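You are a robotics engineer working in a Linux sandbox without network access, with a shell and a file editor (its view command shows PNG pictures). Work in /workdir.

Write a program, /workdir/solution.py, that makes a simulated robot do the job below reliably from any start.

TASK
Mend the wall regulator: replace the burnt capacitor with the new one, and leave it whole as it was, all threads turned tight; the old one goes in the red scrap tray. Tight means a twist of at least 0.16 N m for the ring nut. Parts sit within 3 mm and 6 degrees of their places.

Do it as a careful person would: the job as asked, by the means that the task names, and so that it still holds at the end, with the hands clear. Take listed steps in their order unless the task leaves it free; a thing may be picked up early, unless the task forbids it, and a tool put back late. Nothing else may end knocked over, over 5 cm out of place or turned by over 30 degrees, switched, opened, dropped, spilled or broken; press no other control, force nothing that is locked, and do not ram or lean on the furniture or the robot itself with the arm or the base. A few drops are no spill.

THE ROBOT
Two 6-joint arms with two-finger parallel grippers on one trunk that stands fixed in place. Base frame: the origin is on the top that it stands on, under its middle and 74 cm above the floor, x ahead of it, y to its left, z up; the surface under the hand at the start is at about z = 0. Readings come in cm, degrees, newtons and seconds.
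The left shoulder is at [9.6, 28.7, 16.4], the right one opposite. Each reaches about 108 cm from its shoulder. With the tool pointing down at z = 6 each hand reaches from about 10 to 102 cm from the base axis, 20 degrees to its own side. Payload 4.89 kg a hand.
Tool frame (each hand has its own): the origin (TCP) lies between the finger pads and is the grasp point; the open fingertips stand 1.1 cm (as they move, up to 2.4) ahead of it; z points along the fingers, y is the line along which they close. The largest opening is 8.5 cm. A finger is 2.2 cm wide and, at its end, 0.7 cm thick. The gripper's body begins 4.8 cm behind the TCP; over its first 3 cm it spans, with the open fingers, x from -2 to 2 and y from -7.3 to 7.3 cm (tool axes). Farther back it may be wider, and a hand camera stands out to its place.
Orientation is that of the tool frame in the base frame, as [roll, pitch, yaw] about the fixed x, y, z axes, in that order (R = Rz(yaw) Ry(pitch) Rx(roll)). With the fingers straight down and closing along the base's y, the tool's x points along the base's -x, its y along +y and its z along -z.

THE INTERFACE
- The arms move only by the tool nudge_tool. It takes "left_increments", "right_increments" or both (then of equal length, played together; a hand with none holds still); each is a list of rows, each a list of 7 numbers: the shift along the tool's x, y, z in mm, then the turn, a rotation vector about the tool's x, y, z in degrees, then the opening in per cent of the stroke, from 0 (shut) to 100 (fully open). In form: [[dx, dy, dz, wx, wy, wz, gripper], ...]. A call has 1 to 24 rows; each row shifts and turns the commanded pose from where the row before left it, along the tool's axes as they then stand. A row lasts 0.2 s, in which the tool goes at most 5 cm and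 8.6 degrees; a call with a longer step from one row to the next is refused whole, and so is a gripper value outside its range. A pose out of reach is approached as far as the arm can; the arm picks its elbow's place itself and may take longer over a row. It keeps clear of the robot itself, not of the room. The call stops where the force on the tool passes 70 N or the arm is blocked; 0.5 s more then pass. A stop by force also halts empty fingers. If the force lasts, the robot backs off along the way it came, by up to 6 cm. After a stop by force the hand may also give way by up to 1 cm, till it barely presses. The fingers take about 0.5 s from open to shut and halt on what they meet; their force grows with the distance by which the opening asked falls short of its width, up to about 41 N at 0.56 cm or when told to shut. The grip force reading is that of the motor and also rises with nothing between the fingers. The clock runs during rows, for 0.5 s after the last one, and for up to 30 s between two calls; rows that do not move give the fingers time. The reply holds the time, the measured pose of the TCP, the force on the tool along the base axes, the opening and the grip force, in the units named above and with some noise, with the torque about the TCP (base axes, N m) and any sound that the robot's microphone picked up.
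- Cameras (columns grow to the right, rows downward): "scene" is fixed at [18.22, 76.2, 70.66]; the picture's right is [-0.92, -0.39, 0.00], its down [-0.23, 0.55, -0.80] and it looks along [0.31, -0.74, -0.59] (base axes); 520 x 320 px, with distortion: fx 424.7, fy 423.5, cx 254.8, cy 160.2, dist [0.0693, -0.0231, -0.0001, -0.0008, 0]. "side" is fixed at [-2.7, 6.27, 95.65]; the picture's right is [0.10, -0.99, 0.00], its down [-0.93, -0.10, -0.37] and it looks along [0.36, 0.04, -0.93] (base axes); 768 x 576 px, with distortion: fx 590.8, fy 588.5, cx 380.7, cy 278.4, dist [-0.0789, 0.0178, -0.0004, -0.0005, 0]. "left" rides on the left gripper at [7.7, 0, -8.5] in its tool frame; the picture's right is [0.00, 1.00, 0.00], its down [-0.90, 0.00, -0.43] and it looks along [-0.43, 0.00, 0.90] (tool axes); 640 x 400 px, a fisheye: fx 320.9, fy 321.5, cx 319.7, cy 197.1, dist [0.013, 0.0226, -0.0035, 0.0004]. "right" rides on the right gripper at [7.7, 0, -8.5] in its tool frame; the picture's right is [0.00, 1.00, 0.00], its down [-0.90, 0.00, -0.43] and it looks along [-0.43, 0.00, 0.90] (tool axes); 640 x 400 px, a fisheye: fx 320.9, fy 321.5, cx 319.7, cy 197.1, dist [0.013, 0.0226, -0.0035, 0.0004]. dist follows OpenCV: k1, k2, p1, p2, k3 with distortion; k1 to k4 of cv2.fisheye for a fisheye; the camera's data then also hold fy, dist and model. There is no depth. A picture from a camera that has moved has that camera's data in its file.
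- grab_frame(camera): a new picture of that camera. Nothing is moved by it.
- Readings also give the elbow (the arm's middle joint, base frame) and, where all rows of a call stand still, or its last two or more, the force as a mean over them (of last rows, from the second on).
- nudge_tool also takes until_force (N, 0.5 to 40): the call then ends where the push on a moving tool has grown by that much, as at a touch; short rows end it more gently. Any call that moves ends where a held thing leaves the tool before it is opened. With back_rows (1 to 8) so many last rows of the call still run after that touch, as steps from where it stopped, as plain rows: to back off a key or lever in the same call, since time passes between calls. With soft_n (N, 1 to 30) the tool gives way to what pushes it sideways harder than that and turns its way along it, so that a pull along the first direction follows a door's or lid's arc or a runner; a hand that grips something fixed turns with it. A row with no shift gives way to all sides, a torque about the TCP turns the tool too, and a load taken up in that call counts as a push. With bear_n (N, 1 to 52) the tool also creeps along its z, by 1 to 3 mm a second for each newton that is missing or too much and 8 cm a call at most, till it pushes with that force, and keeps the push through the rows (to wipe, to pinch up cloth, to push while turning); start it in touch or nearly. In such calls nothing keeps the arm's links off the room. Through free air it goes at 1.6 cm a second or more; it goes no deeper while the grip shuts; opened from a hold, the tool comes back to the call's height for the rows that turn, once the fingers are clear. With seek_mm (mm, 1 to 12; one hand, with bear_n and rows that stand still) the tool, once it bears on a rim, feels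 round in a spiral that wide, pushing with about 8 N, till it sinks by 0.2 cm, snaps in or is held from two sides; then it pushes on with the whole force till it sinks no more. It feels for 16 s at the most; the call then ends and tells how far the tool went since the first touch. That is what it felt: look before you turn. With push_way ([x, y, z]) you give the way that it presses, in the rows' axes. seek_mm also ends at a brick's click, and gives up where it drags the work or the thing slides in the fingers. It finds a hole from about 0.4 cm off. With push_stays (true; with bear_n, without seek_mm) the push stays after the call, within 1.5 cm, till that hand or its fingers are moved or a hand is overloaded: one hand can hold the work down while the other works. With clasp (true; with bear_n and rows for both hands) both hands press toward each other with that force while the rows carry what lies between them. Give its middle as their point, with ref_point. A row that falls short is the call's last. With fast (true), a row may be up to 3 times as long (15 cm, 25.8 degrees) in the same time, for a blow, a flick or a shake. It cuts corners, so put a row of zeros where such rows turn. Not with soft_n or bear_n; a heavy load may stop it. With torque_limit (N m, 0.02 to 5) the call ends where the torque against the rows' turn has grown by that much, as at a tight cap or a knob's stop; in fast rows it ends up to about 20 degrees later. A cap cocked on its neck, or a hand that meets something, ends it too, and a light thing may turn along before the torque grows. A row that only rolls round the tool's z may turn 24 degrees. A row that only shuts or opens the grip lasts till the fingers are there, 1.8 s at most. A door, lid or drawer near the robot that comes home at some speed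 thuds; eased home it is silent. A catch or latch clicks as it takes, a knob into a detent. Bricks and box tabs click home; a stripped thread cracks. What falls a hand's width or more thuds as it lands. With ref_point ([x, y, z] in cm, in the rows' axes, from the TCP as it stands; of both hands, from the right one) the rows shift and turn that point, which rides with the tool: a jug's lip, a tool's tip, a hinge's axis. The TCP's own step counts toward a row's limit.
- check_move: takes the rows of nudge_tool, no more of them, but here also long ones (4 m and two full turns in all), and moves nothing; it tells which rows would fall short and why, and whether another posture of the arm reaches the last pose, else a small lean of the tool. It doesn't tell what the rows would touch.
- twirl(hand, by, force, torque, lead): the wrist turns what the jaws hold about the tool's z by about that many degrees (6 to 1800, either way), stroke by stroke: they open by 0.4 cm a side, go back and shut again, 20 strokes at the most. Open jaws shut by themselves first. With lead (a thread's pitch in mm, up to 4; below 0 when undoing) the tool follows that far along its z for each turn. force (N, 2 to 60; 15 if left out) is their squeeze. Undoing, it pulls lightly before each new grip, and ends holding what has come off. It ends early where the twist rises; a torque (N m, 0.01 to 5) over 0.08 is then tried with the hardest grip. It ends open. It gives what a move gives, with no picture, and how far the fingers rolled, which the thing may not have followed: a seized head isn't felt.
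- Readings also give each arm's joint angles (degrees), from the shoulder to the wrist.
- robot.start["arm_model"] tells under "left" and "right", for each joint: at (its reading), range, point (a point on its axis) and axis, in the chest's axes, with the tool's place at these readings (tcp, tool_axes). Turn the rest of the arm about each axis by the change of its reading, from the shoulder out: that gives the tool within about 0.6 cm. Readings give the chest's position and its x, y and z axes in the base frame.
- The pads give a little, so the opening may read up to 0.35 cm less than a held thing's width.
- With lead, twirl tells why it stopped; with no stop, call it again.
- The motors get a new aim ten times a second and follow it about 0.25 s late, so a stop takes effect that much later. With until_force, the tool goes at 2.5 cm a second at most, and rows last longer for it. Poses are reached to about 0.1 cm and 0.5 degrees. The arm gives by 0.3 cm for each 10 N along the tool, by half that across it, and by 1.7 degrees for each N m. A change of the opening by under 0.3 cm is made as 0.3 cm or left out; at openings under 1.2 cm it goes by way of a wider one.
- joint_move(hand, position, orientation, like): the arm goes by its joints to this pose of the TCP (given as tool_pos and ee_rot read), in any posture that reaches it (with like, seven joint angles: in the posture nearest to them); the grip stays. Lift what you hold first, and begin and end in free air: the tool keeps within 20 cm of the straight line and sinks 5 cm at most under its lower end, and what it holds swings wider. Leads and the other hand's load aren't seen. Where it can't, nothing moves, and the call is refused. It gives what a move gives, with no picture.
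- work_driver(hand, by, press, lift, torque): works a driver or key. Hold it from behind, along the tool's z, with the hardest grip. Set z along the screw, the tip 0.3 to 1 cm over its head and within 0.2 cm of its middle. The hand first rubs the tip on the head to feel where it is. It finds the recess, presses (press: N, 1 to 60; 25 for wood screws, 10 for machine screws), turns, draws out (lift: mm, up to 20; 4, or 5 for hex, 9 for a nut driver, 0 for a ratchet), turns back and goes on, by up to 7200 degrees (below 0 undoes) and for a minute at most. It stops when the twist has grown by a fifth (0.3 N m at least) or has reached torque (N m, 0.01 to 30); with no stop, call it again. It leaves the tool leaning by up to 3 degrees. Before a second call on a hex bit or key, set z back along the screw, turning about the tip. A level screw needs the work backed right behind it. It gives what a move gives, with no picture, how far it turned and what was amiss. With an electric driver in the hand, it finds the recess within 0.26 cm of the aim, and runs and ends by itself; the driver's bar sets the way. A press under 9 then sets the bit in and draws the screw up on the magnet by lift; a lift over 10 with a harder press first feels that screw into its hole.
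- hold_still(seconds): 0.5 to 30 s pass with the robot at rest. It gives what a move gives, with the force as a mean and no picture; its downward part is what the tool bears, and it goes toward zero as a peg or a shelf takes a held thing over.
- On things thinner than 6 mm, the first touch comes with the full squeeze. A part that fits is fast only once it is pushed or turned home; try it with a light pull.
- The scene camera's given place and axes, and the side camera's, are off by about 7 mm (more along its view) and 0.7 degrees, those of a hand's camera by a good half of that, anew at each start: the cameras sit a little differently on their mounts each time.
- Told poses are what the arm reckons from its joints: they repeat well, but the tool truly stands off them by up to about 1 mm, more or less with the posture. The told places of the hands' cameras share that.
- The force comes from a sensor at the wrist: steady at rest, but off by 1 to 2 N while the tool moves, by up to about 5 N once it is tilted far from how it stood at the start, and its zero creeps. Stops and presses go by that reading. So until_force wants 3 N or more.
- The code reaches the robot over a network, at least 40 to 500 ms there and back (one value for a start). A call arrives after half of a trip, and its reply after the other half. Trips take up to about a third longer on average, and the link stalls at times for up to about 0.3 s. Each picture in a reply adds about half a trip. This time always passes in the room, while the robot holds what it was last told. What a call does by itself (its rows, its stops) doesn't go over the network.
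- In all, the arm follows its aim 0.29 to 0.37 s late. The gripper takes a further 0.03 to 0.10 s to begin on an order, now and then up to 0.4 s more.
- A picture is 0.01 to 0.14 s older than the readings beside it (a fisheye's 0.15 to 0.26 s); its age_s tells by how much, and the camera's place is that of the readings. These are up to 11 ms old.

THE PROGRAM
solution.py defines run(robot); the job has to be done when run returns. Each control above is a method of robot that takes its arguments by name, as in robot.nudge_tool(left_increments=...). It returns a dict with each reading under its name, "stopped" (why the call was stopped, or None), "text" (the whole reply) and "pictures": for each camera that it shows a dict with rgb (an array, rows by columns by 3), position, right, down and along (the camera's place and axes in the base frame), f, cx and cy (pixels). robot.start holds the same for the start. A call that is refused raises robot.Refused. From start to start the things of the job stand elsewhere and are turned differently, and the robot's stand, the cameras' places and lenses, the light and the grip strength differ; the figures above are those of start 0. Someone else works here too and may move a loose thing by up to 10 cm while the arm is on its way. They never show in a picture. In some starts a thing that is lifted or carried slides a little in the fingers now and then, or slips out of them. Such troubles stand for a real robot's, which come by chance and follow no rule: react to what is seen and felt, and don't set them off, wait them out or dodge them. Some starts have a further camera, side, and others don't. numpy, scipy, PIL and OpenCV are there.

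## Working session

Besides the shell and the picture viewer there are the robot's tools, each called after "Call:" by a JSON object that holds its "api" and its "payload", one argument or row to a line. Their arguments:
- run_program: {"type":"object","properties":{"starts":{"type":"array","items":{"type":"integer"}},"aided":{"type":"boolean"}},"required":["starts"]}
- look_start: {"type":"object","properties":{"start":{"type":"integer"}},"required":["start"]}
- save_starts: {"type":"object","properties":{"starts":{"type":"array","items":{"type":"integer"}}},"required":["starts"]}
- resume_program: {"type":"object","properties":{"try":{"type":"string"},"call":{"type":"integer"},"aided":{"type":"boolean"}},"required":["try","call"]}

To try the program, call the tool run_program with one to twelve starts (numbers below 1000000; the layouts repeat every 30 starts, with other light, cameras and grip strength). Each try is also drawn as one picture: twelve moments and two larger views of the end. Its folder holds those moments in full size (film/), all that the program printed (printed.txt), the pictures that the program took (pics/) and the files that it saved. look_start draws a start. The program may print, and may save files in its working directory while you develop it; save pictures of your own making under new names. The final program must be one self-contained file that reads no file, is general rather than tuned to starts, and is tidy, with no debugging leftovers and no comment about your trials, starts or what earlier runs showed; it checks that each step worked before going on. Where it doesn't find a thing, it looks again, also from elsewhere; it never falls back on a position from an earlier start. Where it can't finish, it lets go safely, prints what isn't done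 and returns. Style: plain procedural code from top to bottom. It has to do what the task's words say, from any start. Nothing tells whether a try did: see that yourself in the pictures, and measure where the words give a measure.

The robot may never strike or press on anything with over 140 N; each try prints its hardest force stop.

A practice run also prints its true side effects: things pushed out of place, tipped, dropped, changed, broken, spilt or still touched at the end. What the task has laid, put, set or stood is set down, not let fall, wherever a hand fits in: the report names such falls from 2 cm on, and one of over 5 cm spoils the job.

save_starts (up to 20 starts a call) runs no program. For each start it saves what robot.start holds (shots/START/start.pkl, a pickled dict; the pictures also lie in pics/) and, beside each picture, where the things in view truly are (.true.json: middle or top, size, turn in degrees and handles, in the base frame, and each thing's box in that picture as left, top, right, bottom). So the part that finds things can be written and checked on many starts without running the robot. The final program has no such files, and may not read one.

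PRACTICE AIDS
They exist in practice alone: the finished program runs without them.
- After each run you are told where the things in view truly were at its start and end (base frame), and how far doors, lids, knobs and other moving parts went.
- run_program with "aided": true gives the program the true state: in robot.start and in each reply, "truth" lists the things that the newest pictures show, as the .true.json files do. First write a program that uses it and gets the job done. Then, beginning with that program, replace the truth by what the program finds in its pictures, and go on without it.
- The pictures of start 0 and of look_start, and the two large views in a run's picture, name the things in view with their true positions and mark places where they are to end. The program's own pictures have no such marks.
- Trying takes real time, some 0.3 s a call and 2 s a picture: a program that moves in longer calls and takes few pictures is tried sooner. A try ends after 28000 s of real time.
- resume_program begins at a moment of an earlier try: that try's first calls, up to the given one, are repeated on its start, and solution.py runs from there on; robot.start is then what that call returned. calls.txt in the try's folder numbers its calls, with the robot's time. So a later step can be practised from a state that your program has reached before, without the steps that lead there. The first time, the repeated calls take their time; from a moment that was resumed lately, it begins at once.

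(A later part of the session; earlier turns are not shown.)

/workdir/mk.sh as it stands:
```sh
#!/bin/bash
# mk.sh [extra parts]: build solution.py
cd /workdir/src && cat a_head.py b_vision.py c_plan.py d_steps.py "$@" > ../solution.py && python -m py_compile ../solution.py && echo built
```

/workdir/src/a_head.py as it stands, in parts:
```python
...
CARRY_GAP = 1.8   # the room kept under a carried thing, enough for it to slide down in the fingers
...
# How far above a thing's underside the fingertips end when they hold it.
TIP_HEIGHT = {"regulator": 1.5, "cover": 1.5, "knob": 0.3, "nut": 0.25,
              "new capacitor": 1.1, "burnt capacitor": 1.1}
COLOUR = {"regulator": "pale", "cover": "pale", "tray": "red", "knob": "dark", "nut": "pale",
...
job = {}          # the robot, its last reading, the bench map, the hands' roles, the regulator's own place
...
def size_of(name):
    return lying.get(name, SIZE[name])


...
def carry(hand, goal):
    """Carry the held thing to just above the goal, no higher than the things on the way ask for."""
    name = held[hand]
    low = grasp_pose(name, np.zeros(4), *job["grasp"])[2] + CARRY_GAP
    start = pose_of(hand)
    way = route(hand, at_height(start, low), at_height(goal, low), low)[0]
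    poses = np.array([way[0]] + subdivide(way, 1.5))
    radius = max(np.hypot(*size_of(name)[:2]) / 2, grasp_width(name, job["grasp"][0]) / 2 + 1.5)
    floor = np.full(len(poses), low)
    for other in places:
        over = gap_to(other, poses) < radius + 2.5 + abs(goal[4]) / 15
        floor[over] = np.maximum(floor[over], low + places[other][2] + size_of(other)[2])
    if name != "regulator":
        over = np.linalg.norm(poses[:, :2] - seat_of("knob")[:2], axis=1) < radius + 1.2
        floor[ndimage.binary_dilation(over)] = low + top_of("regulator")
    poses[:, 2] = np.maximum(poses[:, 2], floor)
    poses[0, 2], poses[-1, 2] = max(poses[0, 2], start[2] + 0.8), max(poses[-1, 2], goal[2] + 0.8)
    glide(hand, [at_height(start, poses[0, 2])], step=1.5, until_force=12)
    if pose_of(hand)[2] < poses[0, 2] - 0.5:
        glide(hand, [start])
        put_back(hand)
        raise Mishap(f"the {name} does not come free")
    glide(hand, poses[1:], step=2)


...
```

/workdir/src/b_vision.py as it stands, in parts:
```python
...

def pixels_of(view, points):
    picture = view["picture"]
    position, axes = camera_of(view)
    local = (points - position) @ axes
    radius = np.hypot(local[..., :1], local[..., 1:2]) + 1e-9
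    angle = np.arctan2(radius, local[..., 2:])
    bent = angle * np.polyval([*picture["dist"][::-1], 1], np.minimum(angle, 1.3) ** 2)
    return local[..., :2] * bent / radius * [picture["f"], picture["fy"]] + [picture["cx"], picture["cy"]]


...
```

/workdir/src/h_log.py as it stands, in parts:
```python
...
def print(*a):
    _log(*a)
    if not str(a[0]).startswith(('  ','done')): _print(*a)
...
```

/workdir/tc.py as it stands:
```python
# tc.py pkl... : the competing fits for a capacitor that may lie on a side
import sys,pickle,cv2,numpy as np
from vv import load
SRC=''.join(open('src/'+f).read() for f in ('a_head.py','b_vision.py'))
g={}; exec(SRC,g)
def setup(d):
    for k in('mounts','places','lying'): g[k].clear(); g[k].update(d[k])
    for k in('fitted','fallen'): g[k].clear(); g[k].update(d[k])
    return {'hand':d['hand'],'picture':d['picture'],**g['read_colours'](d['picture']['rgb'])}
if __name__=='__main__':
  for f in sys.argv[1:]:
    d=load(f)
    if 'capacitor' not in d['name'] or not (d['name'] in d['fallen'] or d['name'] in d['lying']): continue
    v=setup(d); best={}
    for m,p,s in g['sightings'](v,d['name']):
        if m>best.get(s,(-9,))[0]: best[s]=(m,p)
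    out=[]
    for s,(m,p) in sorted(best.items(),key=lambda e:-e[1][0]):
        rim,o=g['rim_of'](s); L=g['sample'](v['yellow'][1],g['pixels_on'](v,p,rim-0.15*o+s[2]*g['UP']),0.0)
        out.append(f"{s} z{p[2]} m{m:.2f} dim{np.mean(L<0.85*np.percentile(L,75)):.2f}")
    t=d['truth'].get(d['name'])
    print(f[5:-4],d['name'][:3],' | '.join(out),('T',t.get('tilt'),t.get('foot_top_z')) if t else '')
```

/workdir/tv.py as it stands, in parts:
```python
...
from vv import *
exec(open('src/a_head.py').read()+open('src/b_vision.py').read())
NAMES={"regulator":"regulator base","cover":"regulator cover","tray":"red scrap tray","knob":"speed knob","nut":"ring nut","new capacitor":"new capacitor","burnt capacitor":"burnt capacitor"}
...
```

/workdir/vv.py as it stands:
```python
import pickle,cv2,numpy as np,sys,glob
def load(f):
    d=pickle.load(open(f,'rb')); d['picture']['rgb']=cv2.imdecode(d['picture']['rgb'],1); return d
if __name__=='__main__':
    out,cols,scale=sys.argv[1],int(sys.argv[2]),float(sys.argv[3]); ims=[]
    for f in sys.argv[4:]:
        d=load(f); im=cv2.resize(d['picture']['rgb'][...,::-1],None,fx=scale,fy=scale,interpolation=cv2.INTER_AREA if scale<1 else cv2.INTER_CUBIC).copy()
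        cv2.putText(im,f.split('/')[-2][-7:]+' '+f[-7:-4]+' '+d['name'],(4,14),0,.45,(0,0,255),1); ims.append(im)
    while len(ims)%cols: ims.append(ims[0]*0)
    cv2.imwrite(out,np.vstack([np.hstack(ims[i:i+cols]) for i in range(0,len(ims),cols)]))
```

```bash
cd /workdir; awk '/resumed after/,/steady_for_nut/' runs/054_start139/log.txt | cut -c1-200 | head -50; grep -e ' view [0-9]' -e '^[a-zA-Z]' -e twirl runs/054_start139/log.txt | cut -c1-150
```

```text
tighten the ring nut: resumed after the slip
      t384 r glide<view_from<look n16 [25.62, 13.77, 10.42, 180.0, -0.0] F [-0.2, 0.3, 0.2] Tz 0.0 w 8.48 0.0  
   view 1 nut [21.75, 13.25, 0.0, 160.0] (0.9, 2.6, 2.6) ('truth', [21.8, 13.5, 1.3], -110.0, 90)
      t389 r glide<view_from<look n6 [24.15, 12.42, 10.47, 159.8, 0.1] F [0.1, 0.6, -0.1] Tz 0.01 w 8.48 0.1  
   view 2 nut [21.75, 13.25, 0.0, 160.0] (0.9, 2.6, 2.6) ('truth', [21.8, 13.5, 1.3], -110.0, 90)
      t393 r glide<travel<close_on n2 [21.79, 13.27, 10.48, 159.8, 0.1] F [-0.1, -0.2, -0.3] Tz 0.01 w 4.6 0.1  
      t397 r feel_down<close_on<take n8 [21.8, 13.3, 3.05, 159.9, -0.0] F [-0.1, 0.3, 0.3] Tz 0.0 w 4.6 0.1  
      t399 r set_jaws<pinch<close_on n1 [21.81, 13.3, 3.06, 159.9, -0.0] F [0.1, 0.3, 0.4] Tz 0.0 w 2.56 43.8  
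      t402 r glide<carry<set_down n4 [21.82, 13.32, 8.35, 159.9, 0.1] F [-0.1, 0.0, -0.6] Tz 0.0 w 2.56 43.7  
      t405 r glide<carry<set_down n8 [13.99, 10.03, 4.8, 180.1, -0.2] F [0.2, 0.3, -0.5] Tz 0.0 w 2.56 43.9  
      t407 r feel_down<set_down<bring n11 [14.02, 10.01, 3.02, 180.2, -0.1] F [0.3, 0.2, 0.4] Tz 0.01 w 2.52 44.4 STOP stopped in row 11 (right hand): the force on the tool changed by as much as was a
      t409 r set_jaws<let_go<set_down n1 [14.02, 10.01, 3.01, 180.2, -0.1] F [0.2, 0.0, 0.1] Tz 0.02 w 4.12 0.0  
      t410 r glide<let_go<set_down n4 [13.99, 9.96, 10.52, 180.2, -0.1] F [0.2, 0.1, -0.1] Tz 0.0 w 4.12 0.1  
      t412 r glide<view_from<look n4 [16.5, 10.03, 10.51, 179.7, -0.1] F [-0.1, 0.0, 0.0] Tz 0.0 w 8.52 0.0  
   view 3 nut [14.0, 10.0, 0.0, 0.0] (0.9, 2.6, 2.6) ('truth', [13.9, 10.1, 1.3], -90.0, 90)
      t417 r glide<rest<make_way_for n15 [45.83, -28.8, 46.06, 179.7, 0.3] F [0.0, 0.5, 0.4] Tz 0.0 w 8.52 0.1  
      t420 l glide<travel<close_on n13 [15.7, 10.11, 10.53, 180.11, -54.9] F [1.8, 0.6, 0.5] Tz 0.11 w 4.16 0.0  
      t424 l feel_down<close_on<roll_over n9 [15.78, 10.07, 2.43, 180.06, -55.2] F [1.7, 0.3, 0.6] Tz 0.05 w 4.16 0.2  
      t426 l set_jaws<pinch<close_on n1 [15.78, 10.06, 2.43, 180.06, -55.1] F [1.4, 0.1, 0.9] Tz 0.04 w 2.56 43.8  
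      t430 l glide<roll_over<put_right n13 [12.79, 10.05, 3.97, 179.84, 35.2] F [1.2, -0.3, -1.2] Tz 0.0 w 2.56 43.7  
      t432 l feel_down<roll_over<put_right n8 [12.78, 10.0, 2.6, 179.9, 35.2] F [1.3, -0.2, -0.2] Tz -0.01 w 2.56 43.7 STOP stopped in row 6 (left hand): the force on the tool changed by as much as wa
      t433 l set_jaws<roll_over<put_right n1 [12.78, 10.01, 2.6, 179.9, 35.2] F [1.5, 0.1, -0.7] Tz -0.01 w 3.84 0.0  
      t434 l glide<let_go<roll_over n4 [12.75, 10.03, 10.51, 179.84, 35.2] F [1.5, 0.2, -1.4] Tz -0.05 w 3.84 0.0  
      t438 l glide<rest<make_way_for n13 [46.22, 28.65, 45.9, 179.8, -0.0] F [0.0, 0.2, -0.5] Tz -0.02 w 3.84 0.1  
      t442 r glide<view_from<look n17 [16.63, 10.03, 10.39, 179.7, 0.4] F [0.0, -0.3, -0.1] Tz 0.01 w 8.52 0.2  
   view 4 nut [13.98, 9.86, 0.0, -180.0]  ('truth', [13.9, 10.0, 0.5], -80.0, 0)
      t446 r glide<view_from<look n12 [31.32, 19.25, 10.46, 244.5, -0.1] F [-0.1, -0.3, -0.1] Tz 0.01 w 8.52 0.1  
   view 5 regulator [30.28, 17.0, 0.0, -115.52]  ('truth', [30.2, 17.1, 2.8], -115.0, 0)
      t450 r glide<rest<make_way_for n15 [45.85, -28.67, 46.01, 179.7, 0.2] F [0.0, -0.1, -0.2] Tz 0.0 w 8.52 0.2  
      t455 l glide<travel<close_on n17 [31.85, 20.26, 10.44, 64.56, 38.0] F [1.6, -1.1, 0.1] Tz -0.11 w 7.52 0.0  
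      t458 l feel_down<close_on<steady n8 [31.8, 20.2, 2.69, 64.6, 38.1] F [1.6, -1.0, -0.2] Tz -0.08 w 7.52 0.1  
      t460 l set_jaws<pinch<close_on n1 [31.8, 20.21, 2.72, 64.6, 38.1] F [1.6, -0.7, 0.1] Tz -0.08 w 5.88 43.7  
      t462 l steady<steady_for_nut<tighten_nut n3 [31.81, 20.21, 2.72, 64.6, 38.1] F [-0.7, -1.5, 11.6] Tz -0.1 w 5.88 44.2  
tighten the ring nut: resumed after the slip
   view 1 nut [21.75, 13.25, 0.0, 160.0] (0.9, 2.6, 2.6) ('truth', [21.8, 13.5, 1.3], -110.0, 90)
   view 2 nut [21.75, 13.25, 0.0, 160.0] (0.9, 2.6, 2.6) ('truth', [21.8, 13.5, 1.3], -110.0, 90)
   view 3 nut [14.0, 10.0, 0.0, 0.0] (0.9, 2.6, 2.6) ('truth', [13.9, 10.1, 1.3], -90.0, 90)
   view 4 nut [13.98, 9.86, 0.0, -180.0]  ('truth', [13.9, 10.0, 0.5], -80.0, 0)
   view 5 regulator [30.28, 17.0, 0.0, -115.52]  ('truth', [30.2, 17.1, 2.8], -115.0, 0)
   view 6 regulator [30.38, 16.88, 0.0, -115.87]  ('truth', [30.3, 17.0, 2.8], -116.0, 0)
   view 7 nut [13.96, 9.85, 0.0, -180.0]  ('truth', [13.9, 10.0, 0.5], -80.0, 0)
      t566 r twirl rolled 168.0 raised 0.06 [29.44, 14.99, 6.27, 160.1, 0.2] F [0.4, -0.1, -0.3] Tz 0.0 w 3.8 0.0  ['fingers rolled: 168.0', 'strokes:
      t592 r twirl rolled 121.0 raised 0.01 [29.46, 14.97, 6.2, 227.2, 0.1] F [0.4, 0.1, -0.2] Tz 0.0 w 3.92 0.1 STOP the twist at the wrist rose to t
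      t614 r twirl rolled 41.0 raised -0.01 [29.5, 15.04, 6.2, 322.4, 0.1] F [0.1, 0.0, -0.6] Tz 0.0 w 3.8 0.1 STOP the twist at the wrist rose to the
      t635 r twirl rolled 8.0 raised -0.01 [29.55, 15.06, 6.21, 317.3, 0.0] F [-0.1, -0.2, -0.3] Tz -0.01 w 3.8 0.1 STOP the twist at the wrist rose t
      t656 r twirl rolled 0.0 raised -0.01 [29.57, 15.01, 6.21, 313.8, -0.1] F [0.0, -0.2, -0.2] Tz -0.01 w 3.92 0.1 STOP the twist at the wrist rose 
      t677 r twirl rolled 0.0 raised -0.01 [29.58, 14.96, 6.23, 313.0, -0.0] F [0.4, -0.2, -0.5] Tz -0.02 w 3.92 0.1 STOP the twist at the wrist rose 
done: tighten the ring nut
   view 8 regulator [30.5, 17.04, 0.0, -115.66]  ('truth', [30.5, 17.2, 2.8], -115.0, 0)
   view 9 knob [23.13, 7.1, 0.0, -107.19]  ('truth', [23.1, 7.2, 0.8], -107.0, 0)
   view 10 regulator [30.55, 17.02, 0.0, -115.55]  ('truth', [30.5, 17.2, 2.8], -115.0, 0)
   view 11 regulator [30.58, 17.09, 0.0, -115.49]  ('truth', [30.5, 17.2, 2.8], -115.0, 0)
done: push the knob on
done: put the regulator back
   view 12 tray [25.72, -14.17, 0.0, 92.12]  ('truth', [25.7, -14.0, 0.4], 92.0, None)
   view 12 burnt capacitor [25.64, -14.36, 0.4, 91.49]  ('truth', [25.6, -14.2, 1.5], 92.0, 0)
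done: make sure of the scrap
done: draw the hands clear
real seconds 861 cpu 10
```

```bash
cd /workdir && for f in runs/*/log.txt runs/0[012]*/printed.txt; do if grep -q -e 'left the tool' -e 'slipped' $f 2>/dev/null; then echo "== $f inj=$(grep -c INJECTED $f)"; grep -e 'left the tool' $f | cut -c1-150 | head -4; grep -e slipped $f | cut -c1-100 | head -4; fi; done 2>/dev/null | head -90; cat tsl.py | head -30
```

```text
== runs/032_start60/log.txt inj=5
pull the knob off: the knob slipped out of the right hand
undo the ring nut: the nut slipped out of the right hand
lift the cover off: the cover slipped out of the right hand
put the burnt capacitor in the tray: the burnt capacitor slipped out of the right hand
== runs/036_start60/log.txt inj=1
      t1035 r glide<glide<carry n14 [21.13, 4.25, 5.42, 273.3, -0.4] F [-0.6, -0.3, 0.3] Tz 0.0 w 0.0 28.2 STOP stopped in row 7 (right hand): the hel
tighten the ring nut: the nut slipped out of the right hand
push the knob on: the knob slipped out of the right hand
== runs/037_start92/log.txt inj=4
pull the knob off: the knob slipped out of the right hand
pull the knob off: the knob slipped out of the right hand
undo the ring nut: the nut slipped out of the right hand
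undo the ring nut: the nut slipped out of the right hand
== runs/038_start92/log.txt inj=2
undo the ring nut: the nut slipped out of the right hand
undo the ring nut: the nut slipped out of the right hand
== runs/039_start92/log.txt inj=2
undo the ring nut: the nut slipped out of the right hand
lift the cover off: the cover slipped out of the right hand
== runs/049_start92/log.txt inj=5
      t292 r glide<glide<carry n14 [28.19, 13.48, 9.66, 224.5, 0.4] F [0.6, -0.2, -0.1] Tz 0.03 w 0.0 36.0 STOP stopped in row 6 (right hand): the hel
      t538 r glide<glide<carry n9 [35.01, 6.54, 7.94, 311.6, -0.4] F [-0.1, -0.3, -0.1] Tz 0.01 w 0.0 34.8 STOP stopped in row 6 (right hand): the hel
put the burnt capacitor in the tray: the burnt capacitor slipped out of the right hand
put the burnt capacitor in the tray: the burnt capacitor slipped out of the right hand
put the burnt capacitor in the tray: the burnt capacitor slipped out of the right hand
seat the new capacitor: the new capacitor slipped out of the right hand
== runs/052_start133/log.txt inj=0
      t351 r glide<carry<insert n17 [17.36, 0.43, 8.79, 74.5, -0.1] F [0.4, -0.4, -0.6] Tz 0.01 w 0.0 34.2 STOP stopped in row 17 (right hand): the he
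      t390 r glide<carry<set_down n15 [17.4, 2.8, 8.08, 96.7, -0.0] F [-0.2, -0.9, -0.3] Tz 0.01 w 0.0 34.9 STOP stopped in row 4 (right hand): the he
seat the new capacitor: the new capacitor slipped out of the right hand
seat the new capacitor: the new capacitor slipped out of the right hand
== runs/053_start139/log.txt inj=0
      t365 r glide<carry<insert n13 [23.13, 13.77, 7.87, 280.5, 0.1] F [-0.3, 0.0, -0.4] Tz 0.01 w 0.0 33.3 STOP stopped in row 6 (right hand): the he
tighten the ring nut: the nut slipped out of the right hand
== runs/009_start29/printed.txt inj=0
 t 304.6 right [27.86, -4.35, 10.06] [-179.9, 0.0, -83.0] F [0.4, 0.6, -0.1] T [-0.09, 0.07, -0.01] w 0.0 38.0 stop stopped in row 1 (right hand): the
   >> ['stopped in row 1 (right hand): the held thing left the tool; the commanded pose is now the measured one']
== runs/011_start29/printed.txt inj=0
 t 358.4 left [27.02, 2.33, 6.19] [-180.0, 20.2, 97.1] F [-0.8, -1.1, -1.1] T [0.08, -0.09, 0.04] w 0.0 36.3 stop stopped in row 1 (left hand): the he
   >> ['stops so far: 1, the hardest at 410 N', 'stopped in row 1 (left hand): the held thing left the tool; the commanded pose is now the measured on
    t 358.4 right [27.37, -0.83, 2.6] [-180.0, 37.8, -83.0] F [-3.1, 0.9, 1.2] T [-0.23, -0.35, -0.26] w 5.89 47.0 stop stopped in row 1 (left hand): 
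   >> ['stops so far: 1, the hardest at 410 N', 'stopped in row 1 (left hand): the held thing left the tool; the commanded pose is now the measured on
== runs/016_start29/printed.txt inj=0
 t 569.2 right [30.0, -13.97, 8.9] [180.0, 0.0, -83.1] F [0.3, -0.2, -0.2] T [0.03, 0.05, -0.02] w 0.0 35.1 stop stopped in row 4 (right hand): the he
== runs/022_start29/printed.txt inj=0
      t280 r glide<carry<insert n18 [32.14, 10.05, 4.58, 285.4, 0.1] F [0.1, 1.7, 3.1] Tz 0.0 w 0.0 37.6 STOP stopped in row 4 (right hand): the held 
      t408 r glide<carry<insert n14 [31.88, -7.77, 9.06, 309.0, -0.2] F [0.8, -0.3, -0.1] Tz 0.0 w 0.0 34.7 STOP stopped in row 8 (right hand): the he
seat the new capacitor: the new capacitor slipped out of the right hand
tighten the ring nut: the nut slipped out of the right hand
import glob,re,ast,sys
for f in sorted(glob.glob('runs/0*/log.txt')):
    if f<'runs/'+(sys.argv[1] if len(sys.argv)>1 else '030'): continue
    out=[]; w=None
    for l in open(f):
        m=re.match(r'\s+t(\d+) . (\S+) n\d+ (\[.*?\]) F .* w ([\d.]+)',l)
        if m and m[2].startswith(('feel_down<set_down','feel_down<insert')) and 'STOP' in l:
            p=ast.literal_eval(m[3]); w=float(m[4])
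            exp={'knob':[2.72,7.4],'nut':[2.7,7.05],'cover':[3.5,3.9],'cap':[3.55,3.95,4.35]}['cover' if w>5 else 'knob' if w>2.8 else 'nut' if w>2.3 else 'cap']
            e=min((p[2]-x for x in exp),key=abs)
            if abs(e)>.17 and abs(p[4])<5: out.append(f"t{m[1]} {m[2][10:16]} w{w:.1f} z{p[2]:.2f} {e:+.2f}")
    if out: print(f[5:17],'; '.join(out))
```

```bash
cd /workdir && python - <<'E'
from tc import *
ims=[]
for f in ['runs/052_start133/view0%02d.pkl'%i for i in (13,15,19,21,23,25)]:
    d=load(f); v=setup(d); reg=g['places']['regulator']; s=g['seat_of']('new capacitor')
    c=g['pixels_of'](v,s[:3]+[0,0,.5]).astype(int); half=50; K=4.8
    im=cv2.copyMakeBorder(d['picture']['rgb'],200,200,200,200,cv2.BORDER_CONSTANT)[c[1]+200-half:c[1]+200+half,c[0]+200-half:c[0]+200+half]
    im=cv2.resize(im,(480,480),interpolation=cv2.INTER_CUBIC); cv2.putText(im,f[-7:-4],(3,16),0,.55,(255,255,255),2)
    for side in (1,-1):
        for h,col in ((0,(0,0,255)),(.6,(0,255,255)),(1.1,(255,0,0))):
            q=g['pixels_on'](v,s,np.array([[0,side*1.7,h]]))[0]; cv2.circle(im,tuple(((q-c+half+.5)*K).astype(int)),2,col,-1)
    ims.append(im)
cv2.imwrite('v/t.png',np.vstack([np.hstack(ims[i:i+3]) for i in range(0,len(ims),3)])[...,::-1])
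E
```

```text
(no output)
```

View /workdir/v/t.png

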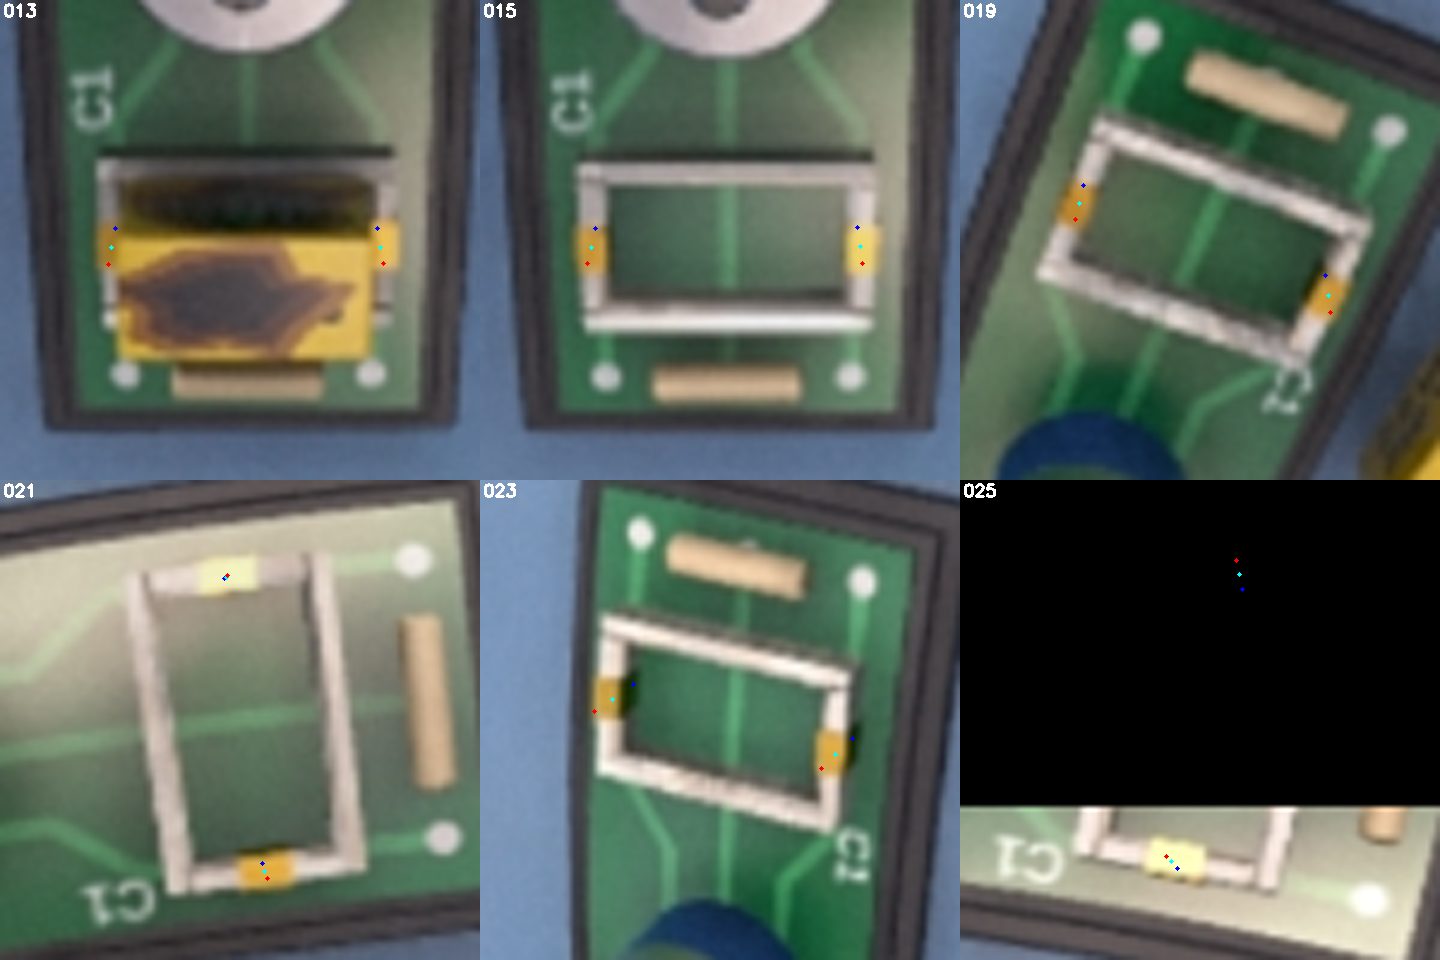

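```bash
cd /workdir && python - <<'E'
p='src/a_head.py'; s=open(p).read()
old='''TIP_HEIGHT = {"regulator": 1.5, "cover": 1.5, "knob": 0.3, "nut": 0.25,
              "new capacitor": 1.1, "burnt capacitor": 1.1}'''
new='''TIP_HEIGHT = {"regulator": 1.5, "cover": 1.0, "knob": 0.3, "nut": 0.25,
              "new capacitor": 0.85, "burnt capacitor": 0.85}'''
assert old in s; s=s.replace(old,new)
old='''*job["grasp"])[2] + CARRY_GAP\n'''
assert old in s; s=s.replace(old,'''*job["grasp"])[2] + min(CARRY_GAP, size_of(name)[2])\n''')
open(p,'w').write(s)
E
./mk.sh h_log.py; (python dry.py 0 1 2 3 4 5 6 7 8 9 10 11 12 13 14 > /tmp/d1.txt 2>&1 & python dry.py 15 16 17 18 19 20 21 22 23 24 25 26 27 28 29 > /tmp/d2.txt 2>&1; wait); cat /tmp/d1.txt /tmp/d2.txt | awk '{printf "%s | ", $0} NR%3==0{print ""}'
```

```text
built
0 cpu 2 sim 522 pics 26 least 2.0  12  | 1 cpu 3 sim 575 pics 29 least 1.0  16  | 2 cpu 2 sim 522 pics 26 least 1.2  12  | 
3 cpu 8 sim 609 pics 31 least 0.7  18  | 4 cpu 3 sim 575 pics 29 least 1.0  16  | 5 cpu 3 sim 558 pics 29 least 1.8  16  | 
6 cpu 3 sim 558 pics 29 least 1.6  16  | 7 cpu 3 sim 582 pics 29 least 2.1  16  | 8 cpu 4 sim 569 pics 29 least 0.3  16  | 
9 cpu 5 sim 563 pics 29 least 0.9  16  | 10 cpu 9 sim 638 pics 31 least 0.6  18  | 11 cpu 2 sim 517 pics 26 least 2.0  12  | 
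12 cpu 3 sim 571 pics 29 least 2.8  16  | 13 cpu 4 sim 583 pics 29 least 1.5  16  | 14 cpu 6 sim 568 pics 29 least 1.4  16  | 
15 cpu 2 sim 564 pics 29 least 1.7  16  | 16 cpu 2 sim 548 pics 28 least 2.7  14  | 17 cpu 3 sim 571 pics 29 least 1.0  16  | 
18 cpu 3 sim 569 pics 29 least 1.3  16  | 19 cpu 2 sim 529 pics 26 least 0.9  12  | 20 cpu 2 sim 531 pics 26 least 0.7  12  | 
21 cpu 2 sim 516 pics 26 least 3.2  12  | 22 cpu 2 sim 519 pics 26 least 2.1  12  | 23 cpu 4 sim 565 pics 29 least -0.1  16  | 
24 cpu 7 sim 588 pics 29 least 0.6  16  | 25 cpu 3 sim 568 pics 29 least 2.3  16  | 26 cpu 3 sim 560 pics 29 least 0.9  16  | 
27 cpu 3 sim 567 pics 29 least 1.1  16  | 28 cpu 2 sim 527 pics 26 least 2.9  12  | 29 cpu 2 sim 521 pics 26 least 1.7  12  | 
```

Call:
{"api": "run_program", "payload": {
  "starts": [153,160,173,158,164,174]
}}

```text
start 153: the program ran to its end; ended at 705 s after 334 calls; force stops 0; side effects: none; picture: runs/055_start153/film.png
truly, at the start (base frame, cm): regulator base middle [14.8, 10.7, 2.8], turned -159.0 degrees; new capacitor middle [10.0, 18.5, 1.1], turned 75.0 degrees; regulator cover middle [14.8, 10.7, 1.9], turned -159.0 degrees; ring nut middle [12.7, 10.0, 3.9], turned -159.0 degrees; speed knob middle [12.7, 10.0, 5.4], turned -159.0 degrees; red scrap tray top [22.7, -5.0, 0.4], turned -92.0 degrees; regulator leaflet middle [41.3, 21.7, 13.3], turned -89.0 degrees; scrap tray middle [22.7, -5.0, 1.3], turned -92.0 degrees
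truly, at the end (base frame, cm): regulator base middle [14.7, 10.7, 2.8], turned -159.0 degrees; new capacitor middle [16.8, 11.5, 1.9], turned -159.0 degrees; regulator cover middle [14.8, 10.7, 1.9], turned -159.0 degrees; ring nut middle [12.7, 9.9, 3.9], turned -102.0 degrees; speed knob middle [12.7, 9.9, 5.4], turned -159.0 degrees; burnt capacitor middle [22.7, -5.2, 1.5], turned 88.0 degrees; red scrap tray top [22.7, -5.0, 0.4], turned -92.0 degrees; regulator leaflet middle [41.7, 21.7, 13.3], turned -88.0 degrees
seat the new capacitor: the fingers did not close on the new capacitor
real seconds 853 cpu 21

start 160: the program ran to its end; ended at 879 s after 349 calls; force stops 0; side effects: none; picture: runs/055_start160/film.png
truly, at the start (base frame, cm): regulator base middle [14.5, 18.8, 2.8], turned -154.0 degrees; new capacitor middle [7.0, 9.0, 1.1], turned 158.0 degrees; regulator cover middle [14.5, 18.8, 1.9], turned -154.0 degrees; ring nut middle [12.5, 17.9, 3.9], turned -154.0 degrees; speed knob middle [12.5, 17.9, 5.4], turned -154.0 degrees; red scrap tray top [17.0, -3.8, 0.4], turned 102.0 degrees; regulator leaflet middle [45.5, 22.5, 13.3], turned -92.0 degrees; scrap tray middle [17.0, -3.8, 1.3], turned 102.0 degrees
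truly, at the end (base frame, cm): regulator base middle [14.5, 19.3, 2.8], turned -154.0 degrees; new capacitor middle [16.4, 20.3, 1.9], turned -155.0 degrees; regulator cover middle [14.5, 19.3, 1.9], turned -154.0 degrees; ring nut middle [12.5, 18.3, 3.9], turned -121.0 degrees; speed knob middle [12.5, 18.3, 5.4], turned -154.0 degrees; burnt capacitor middle [17.1, -3.6, 1.5], turned 102.0 degrees; red scrap tray top [17.0, -3.8, 0.4], turned 102.0 degrees; regulator leaflet middle [45.5, 22.5, 13.3], turned -92.0 degrees
put the cover on: the cover stops 0.6 cm above its seat
real seconds 1019 cpu 19

start 173: the program ran to its end; ended at 715 s after 302 calls; force stops 0; side effects: none; picture: runs/055_start173/film.png
truly, at the start (base frame, cm): regulator base middle [23.4, 34.2, 2.8], turned -130.0 degrees; new capacitor middle [37.9, 8.6, 1.1], turned 137.0 degrees; regulator cover middle [23.4, 34.2, 1.9], turned -130.0 degrees; ring nut middle [22.0, 32.5, 3.9], turned -130.0 degrees; speed knob middle [22.0, 32.5, 5.4], turned -130.0 degrees; red scrap tray top [25.0, 13.9, 0.4], turned -131.0 degrees; regulator leaflet middle [53.4, 21.3, 13.3], turned -88.0 degrees; scrap tray middle [25.0, 13.9, 1.3], turned -131.0 degrees
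truly, at the end (base frame, cm): regulator base middle [23.4, 34.0, 2.8], turned -130.0 degrees; new capacitor middle [24.8, 35.6, 1.9], turned -131.0 degrees; regulator cover middle [23.4, 34.0, 1.9], turned -130.0 degrees; ring nut middle [22.0, 32.3, 3.9], turned -94.0 degrees; speed knob middle [22.0, 32.3, 5.4], turned -130.0 degrees; burnt capacitor middle [25.0, 13.8, 1.5], turned 139.0 degrees; red scrap tray top [25.0, 13.9, 0.4], turned -131.0 degrees; regulator leaflet middle [53.4, 21.3, 13.3], turned -88.0 degrees
real seconds 874 cpu 12

start 158: the program ran to its end; ended at 710 s after 323 calls; force stops 0; side effects: none; picture: runs/055_start158/film.png
truly, at the start (base frame, cm): regulator base middle [21.3, 20.3, 2.8], turned -66.0 degrees; new capacitor middle [39.1, 18.5, 1.1], turned -169.0 degrees; regulator cover middle [21.3, 20.3, 1.9], turned -66.0 degrees; ring nut middle [22.1, 18.3, 3.9], turned -66.0 degrees; speed knob middle [22.1, 18.3, 5.4], turned -66.0 degrees; red scrap tray top [21.7, 1.2, 0.4], turned 100.0 degrees; regulator leaflet middle [56.4, 18.8, 13.3], turned -95.0 degrees; scrap tray middle [21.7, 1.2, 1.3], turned 100.0 degrees
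truly, at the end (base frame, cm): regulator base middle [21.0, 20.8, 2.8], turned -66.0 degrees; new capacitor middle [20.2, 22.8, 1.9], turned -66.0 degrees; regulator cover middle [21.0, 20.9, 1.9], turned -67.0 degrees; ring nut middle [21.9, 18.8, 3.9], turned -7.0 degrees; speed knob middle [21.9, 18.8, 5.4], turned -66.0 degrees; burnt capacitor middle [21.7, 1.1, 1.5], turned 100.0 degrees; red scrap tray top [21.7, 1.2, 0.4], turned 100.0 degrees; regulator leaflet middle [56.4, 18.8, 13.3], turned -95.0 degrees
put the cover on: the fingers did not close on the cover
real seconds 895 cpu 14

start 164: the program ran to its end; ended at 739 s after 311 calls; force stops 0; side effects: none; picture: runs/055_start164/film.png
truly, at the start (base frame, cm): regulator base middle [30.0, 15.9, 2.8], turned -85.0 degrees; new capacitor middle [26.3, 6.8, 1.1], turned 8.0 degrees; regulator cover middle [30.0, 15.9, 1.9], turned -85.0 degrees; ring nut middle [30.2, 13.7, 3.9], turned -85.0 degrees; speed knob middle [30.2, 13.7, 5.4], turned -85.0 degrees; red scrap tray top [16.8, 17.1, 0.4], turned 133.0 degrees; regulator leaflet middle [48.7, 20.6, 13.3], turned -93.0 degrees; scrap tray middle [16.8, 17.1, 1.3], turned 133.0 degrees
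truly, at the end (base frame, cm): regulator base middle [30.0, 16.3, 2.8], turned -86.0 degrees; new capacitor middle [29.8, 18.5, 1.9], turned -86.0 degrees; regulator cover middle [30.0, 16.3, 1.9], turned -86.0 degrees; ring nut middle [30.1, 14.1, 3.9], turned -103.0 degrees; speed knob middle [30.1, 14.1, 5.4], turned -87.0 degrees; burnt capacitor middle [16.8, 17.1, 1.5], turned -47.0 degrees; red scrap tray top [16.8, 17.1, 0.4], turned 132.0 degrees; regulator leaflet middle [48.7, 20.6, 13.3], turned -93.0 degrees
real seconds 929 cpu 14

start 174: the program ran to its end; ended at 642 s after 310 calls; force stops 0; side effects: none; picture: runs/055_start174/film.png
truly, at the start (base frame, cm): regulator base middle [31.9, 24.5, 2.8], turned -70.0 degrees; new capacitor middle [11.9, 3.9, 1.1], turned 175.0 degrees; regulator cover middle [31.9, 24.5, 1.9], turned -70.0 degrees; ring nut middle [32.7, 22.5, 3.9], turned -70.0 degrees; speed knob middle [32.7, 22.5, 5.4], turned -70.0 degrees; red scrap tray top [30.3, 4.7, 0.4], turned -97.0 degrees; regulator leaflet middle [52.4, 30.8, 13.3], turned -94.0 degrees; scrap tray middle [30.3, 4.7, 1.3], turned -97.0 degrees
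truly, at the end (base frame, cm): regulator base middle [32.1, 24.5, 2.8], turned -70.0 degrees; new capacitor middle [31.3, 26.6, 1.9], turned -70.0 degrees; regulator cover middle [32.0, 24.6, 1.9], turned -70.0 degrees; ring nut middle [32.8, 22.5, 3.9], turned -23.0 degrees; speed knob middle [32.8, 22.5, 5.4], turned -69.0 degrees; burnt capacitor middle [30.3, 4.8, 1.5], turned 83.0 degrees; red scrap tray top [30.3, 4.7, 0.4], turned -97.0 degrees; regulator leaflet middle [52.4, 30.8, 13.3], turned -94.0 degrees
real seconds 823 cpu 16
```

```bash
cd /workdir && grep -e ' view [0-9]' -e '^[a-zA-Z]' runs/055_start153/log.txt | cut -c1-110 | head -70; python - <<'E'
import re,ast
for l in open('runs/055_start153/log.txt'):
    m=re.match(r'\s+t(\d+) (.) (\S+) n\d+ (\[.*?\]) F (\[.*?\])',l)
    if m:
        p=ast.literal_eval(m[4])
        if p[0]>27 and p[2]<40 and p[1]>0: print(l[:150].strip())
E
```

```text
   view 1 regulator [15.18, 10.22, 0.0, -159.07]  
   view 1 tray [23.09, -5.9, 0.0, 87.46]  
   view 1 new capacitor [10.44, 18.02, 0.0, 75.31]  
done: find the things
   view 3 regulator [14.7, 10.76, 0.0, -158.74]  
   view 4 regulator [19.78, 8.59, 0.0, -119.96]  
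   view 9 regulator [19.98, 8.53, 0.0, -119.77]  
done: pull the knob off
   view 10 regulator [20.07, 8.41, 0.0, -119.08]  
done: undo the ring nut
   view 11 regulator [20.12, 8.42, 0.0, -119.06]  
done: lift the cover off
   view 12 tray [22.69, -5.11, 0.0, 88.03]  
   view 13 regulator [20.09, 8.39, 0.0, -118.9]  
   view 14 tray [22.64, -5.09, 0.0, 88.03]  
   view 14 burnt capacitor [22.65, -5.27, 0.4, 87.93]  
done: put the burnt capacitor in the tray
   view 15 regulator [20.11, 8.39, 0.0, -118.89]  
   view 16 new capacitor [10.34, 18.19, 0.0, 74.96]  
seat the new capacitor: the fingers did not close on the new capacitor
   view 17 regulator [20.13, 8.4, 0.0, -118.87]  
   view 18 new capacitor [15.35, 16.34, 0.0, 81.84]  
   view 19 new capacitor [15.25, 16.42, 0.0, 82.56]  
   view 20 regulator [20.12, 8.37, 0.0, -118.91]  
   view 21 new capacitor [21.88, -17.33, 0.0, -118.46]  
   view 22 regulator [20.13, 8.38, 0.0, -118.9]  
done: seat the new capacitor
   view 23 regulator [20.13, 8.38, 0.0, -118.92]  
   view 24 cover [35.11, -9.46, 0.0, -118.89]  
done: put the cover on
   view 25 regulator [20.15, 8.44, 0.0, -118.3]  
   view 26 regulator [20.09, 8.44, 0.0, -117.88]  
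   view 27 nut [14.04, -15.6, 0.0, -119.3]  
done: tighten the ring nut
   view 28 regulator [20.14, 8.32, 0.0, -117.37]  
   view 29 knob [12.71, -7.98, 0.0, -164.34]  
   view 30 regulator [20.11, 8.29, 0.0, -117.29]  
   view 31 regulator [20.13, 8.34, 0.0, -117.27]  
done: push the knob on
   view 32 regulator [20.15, 8.37, 0.0, -117.26]  
   view 33 regulator [14.76, 10.59, 0.0, -158.52]  
done: put the regulator back
   view 34 tray [22.69, -5.11, 0.0, 88.04]  
   view 34 burnt capacitor [22.72, -5.31, 0.4, 87.96]  
done: make sure of the scrap
done: draw the hands clear
real seconds 853 cpu 21
t9 l glide<view_from<overview n8 [30.98, 20.06, 34.99, 179.9, -24.9] F [0.1, 1.0, 0.4] Tz 0.06 w 8.51 0.1
```

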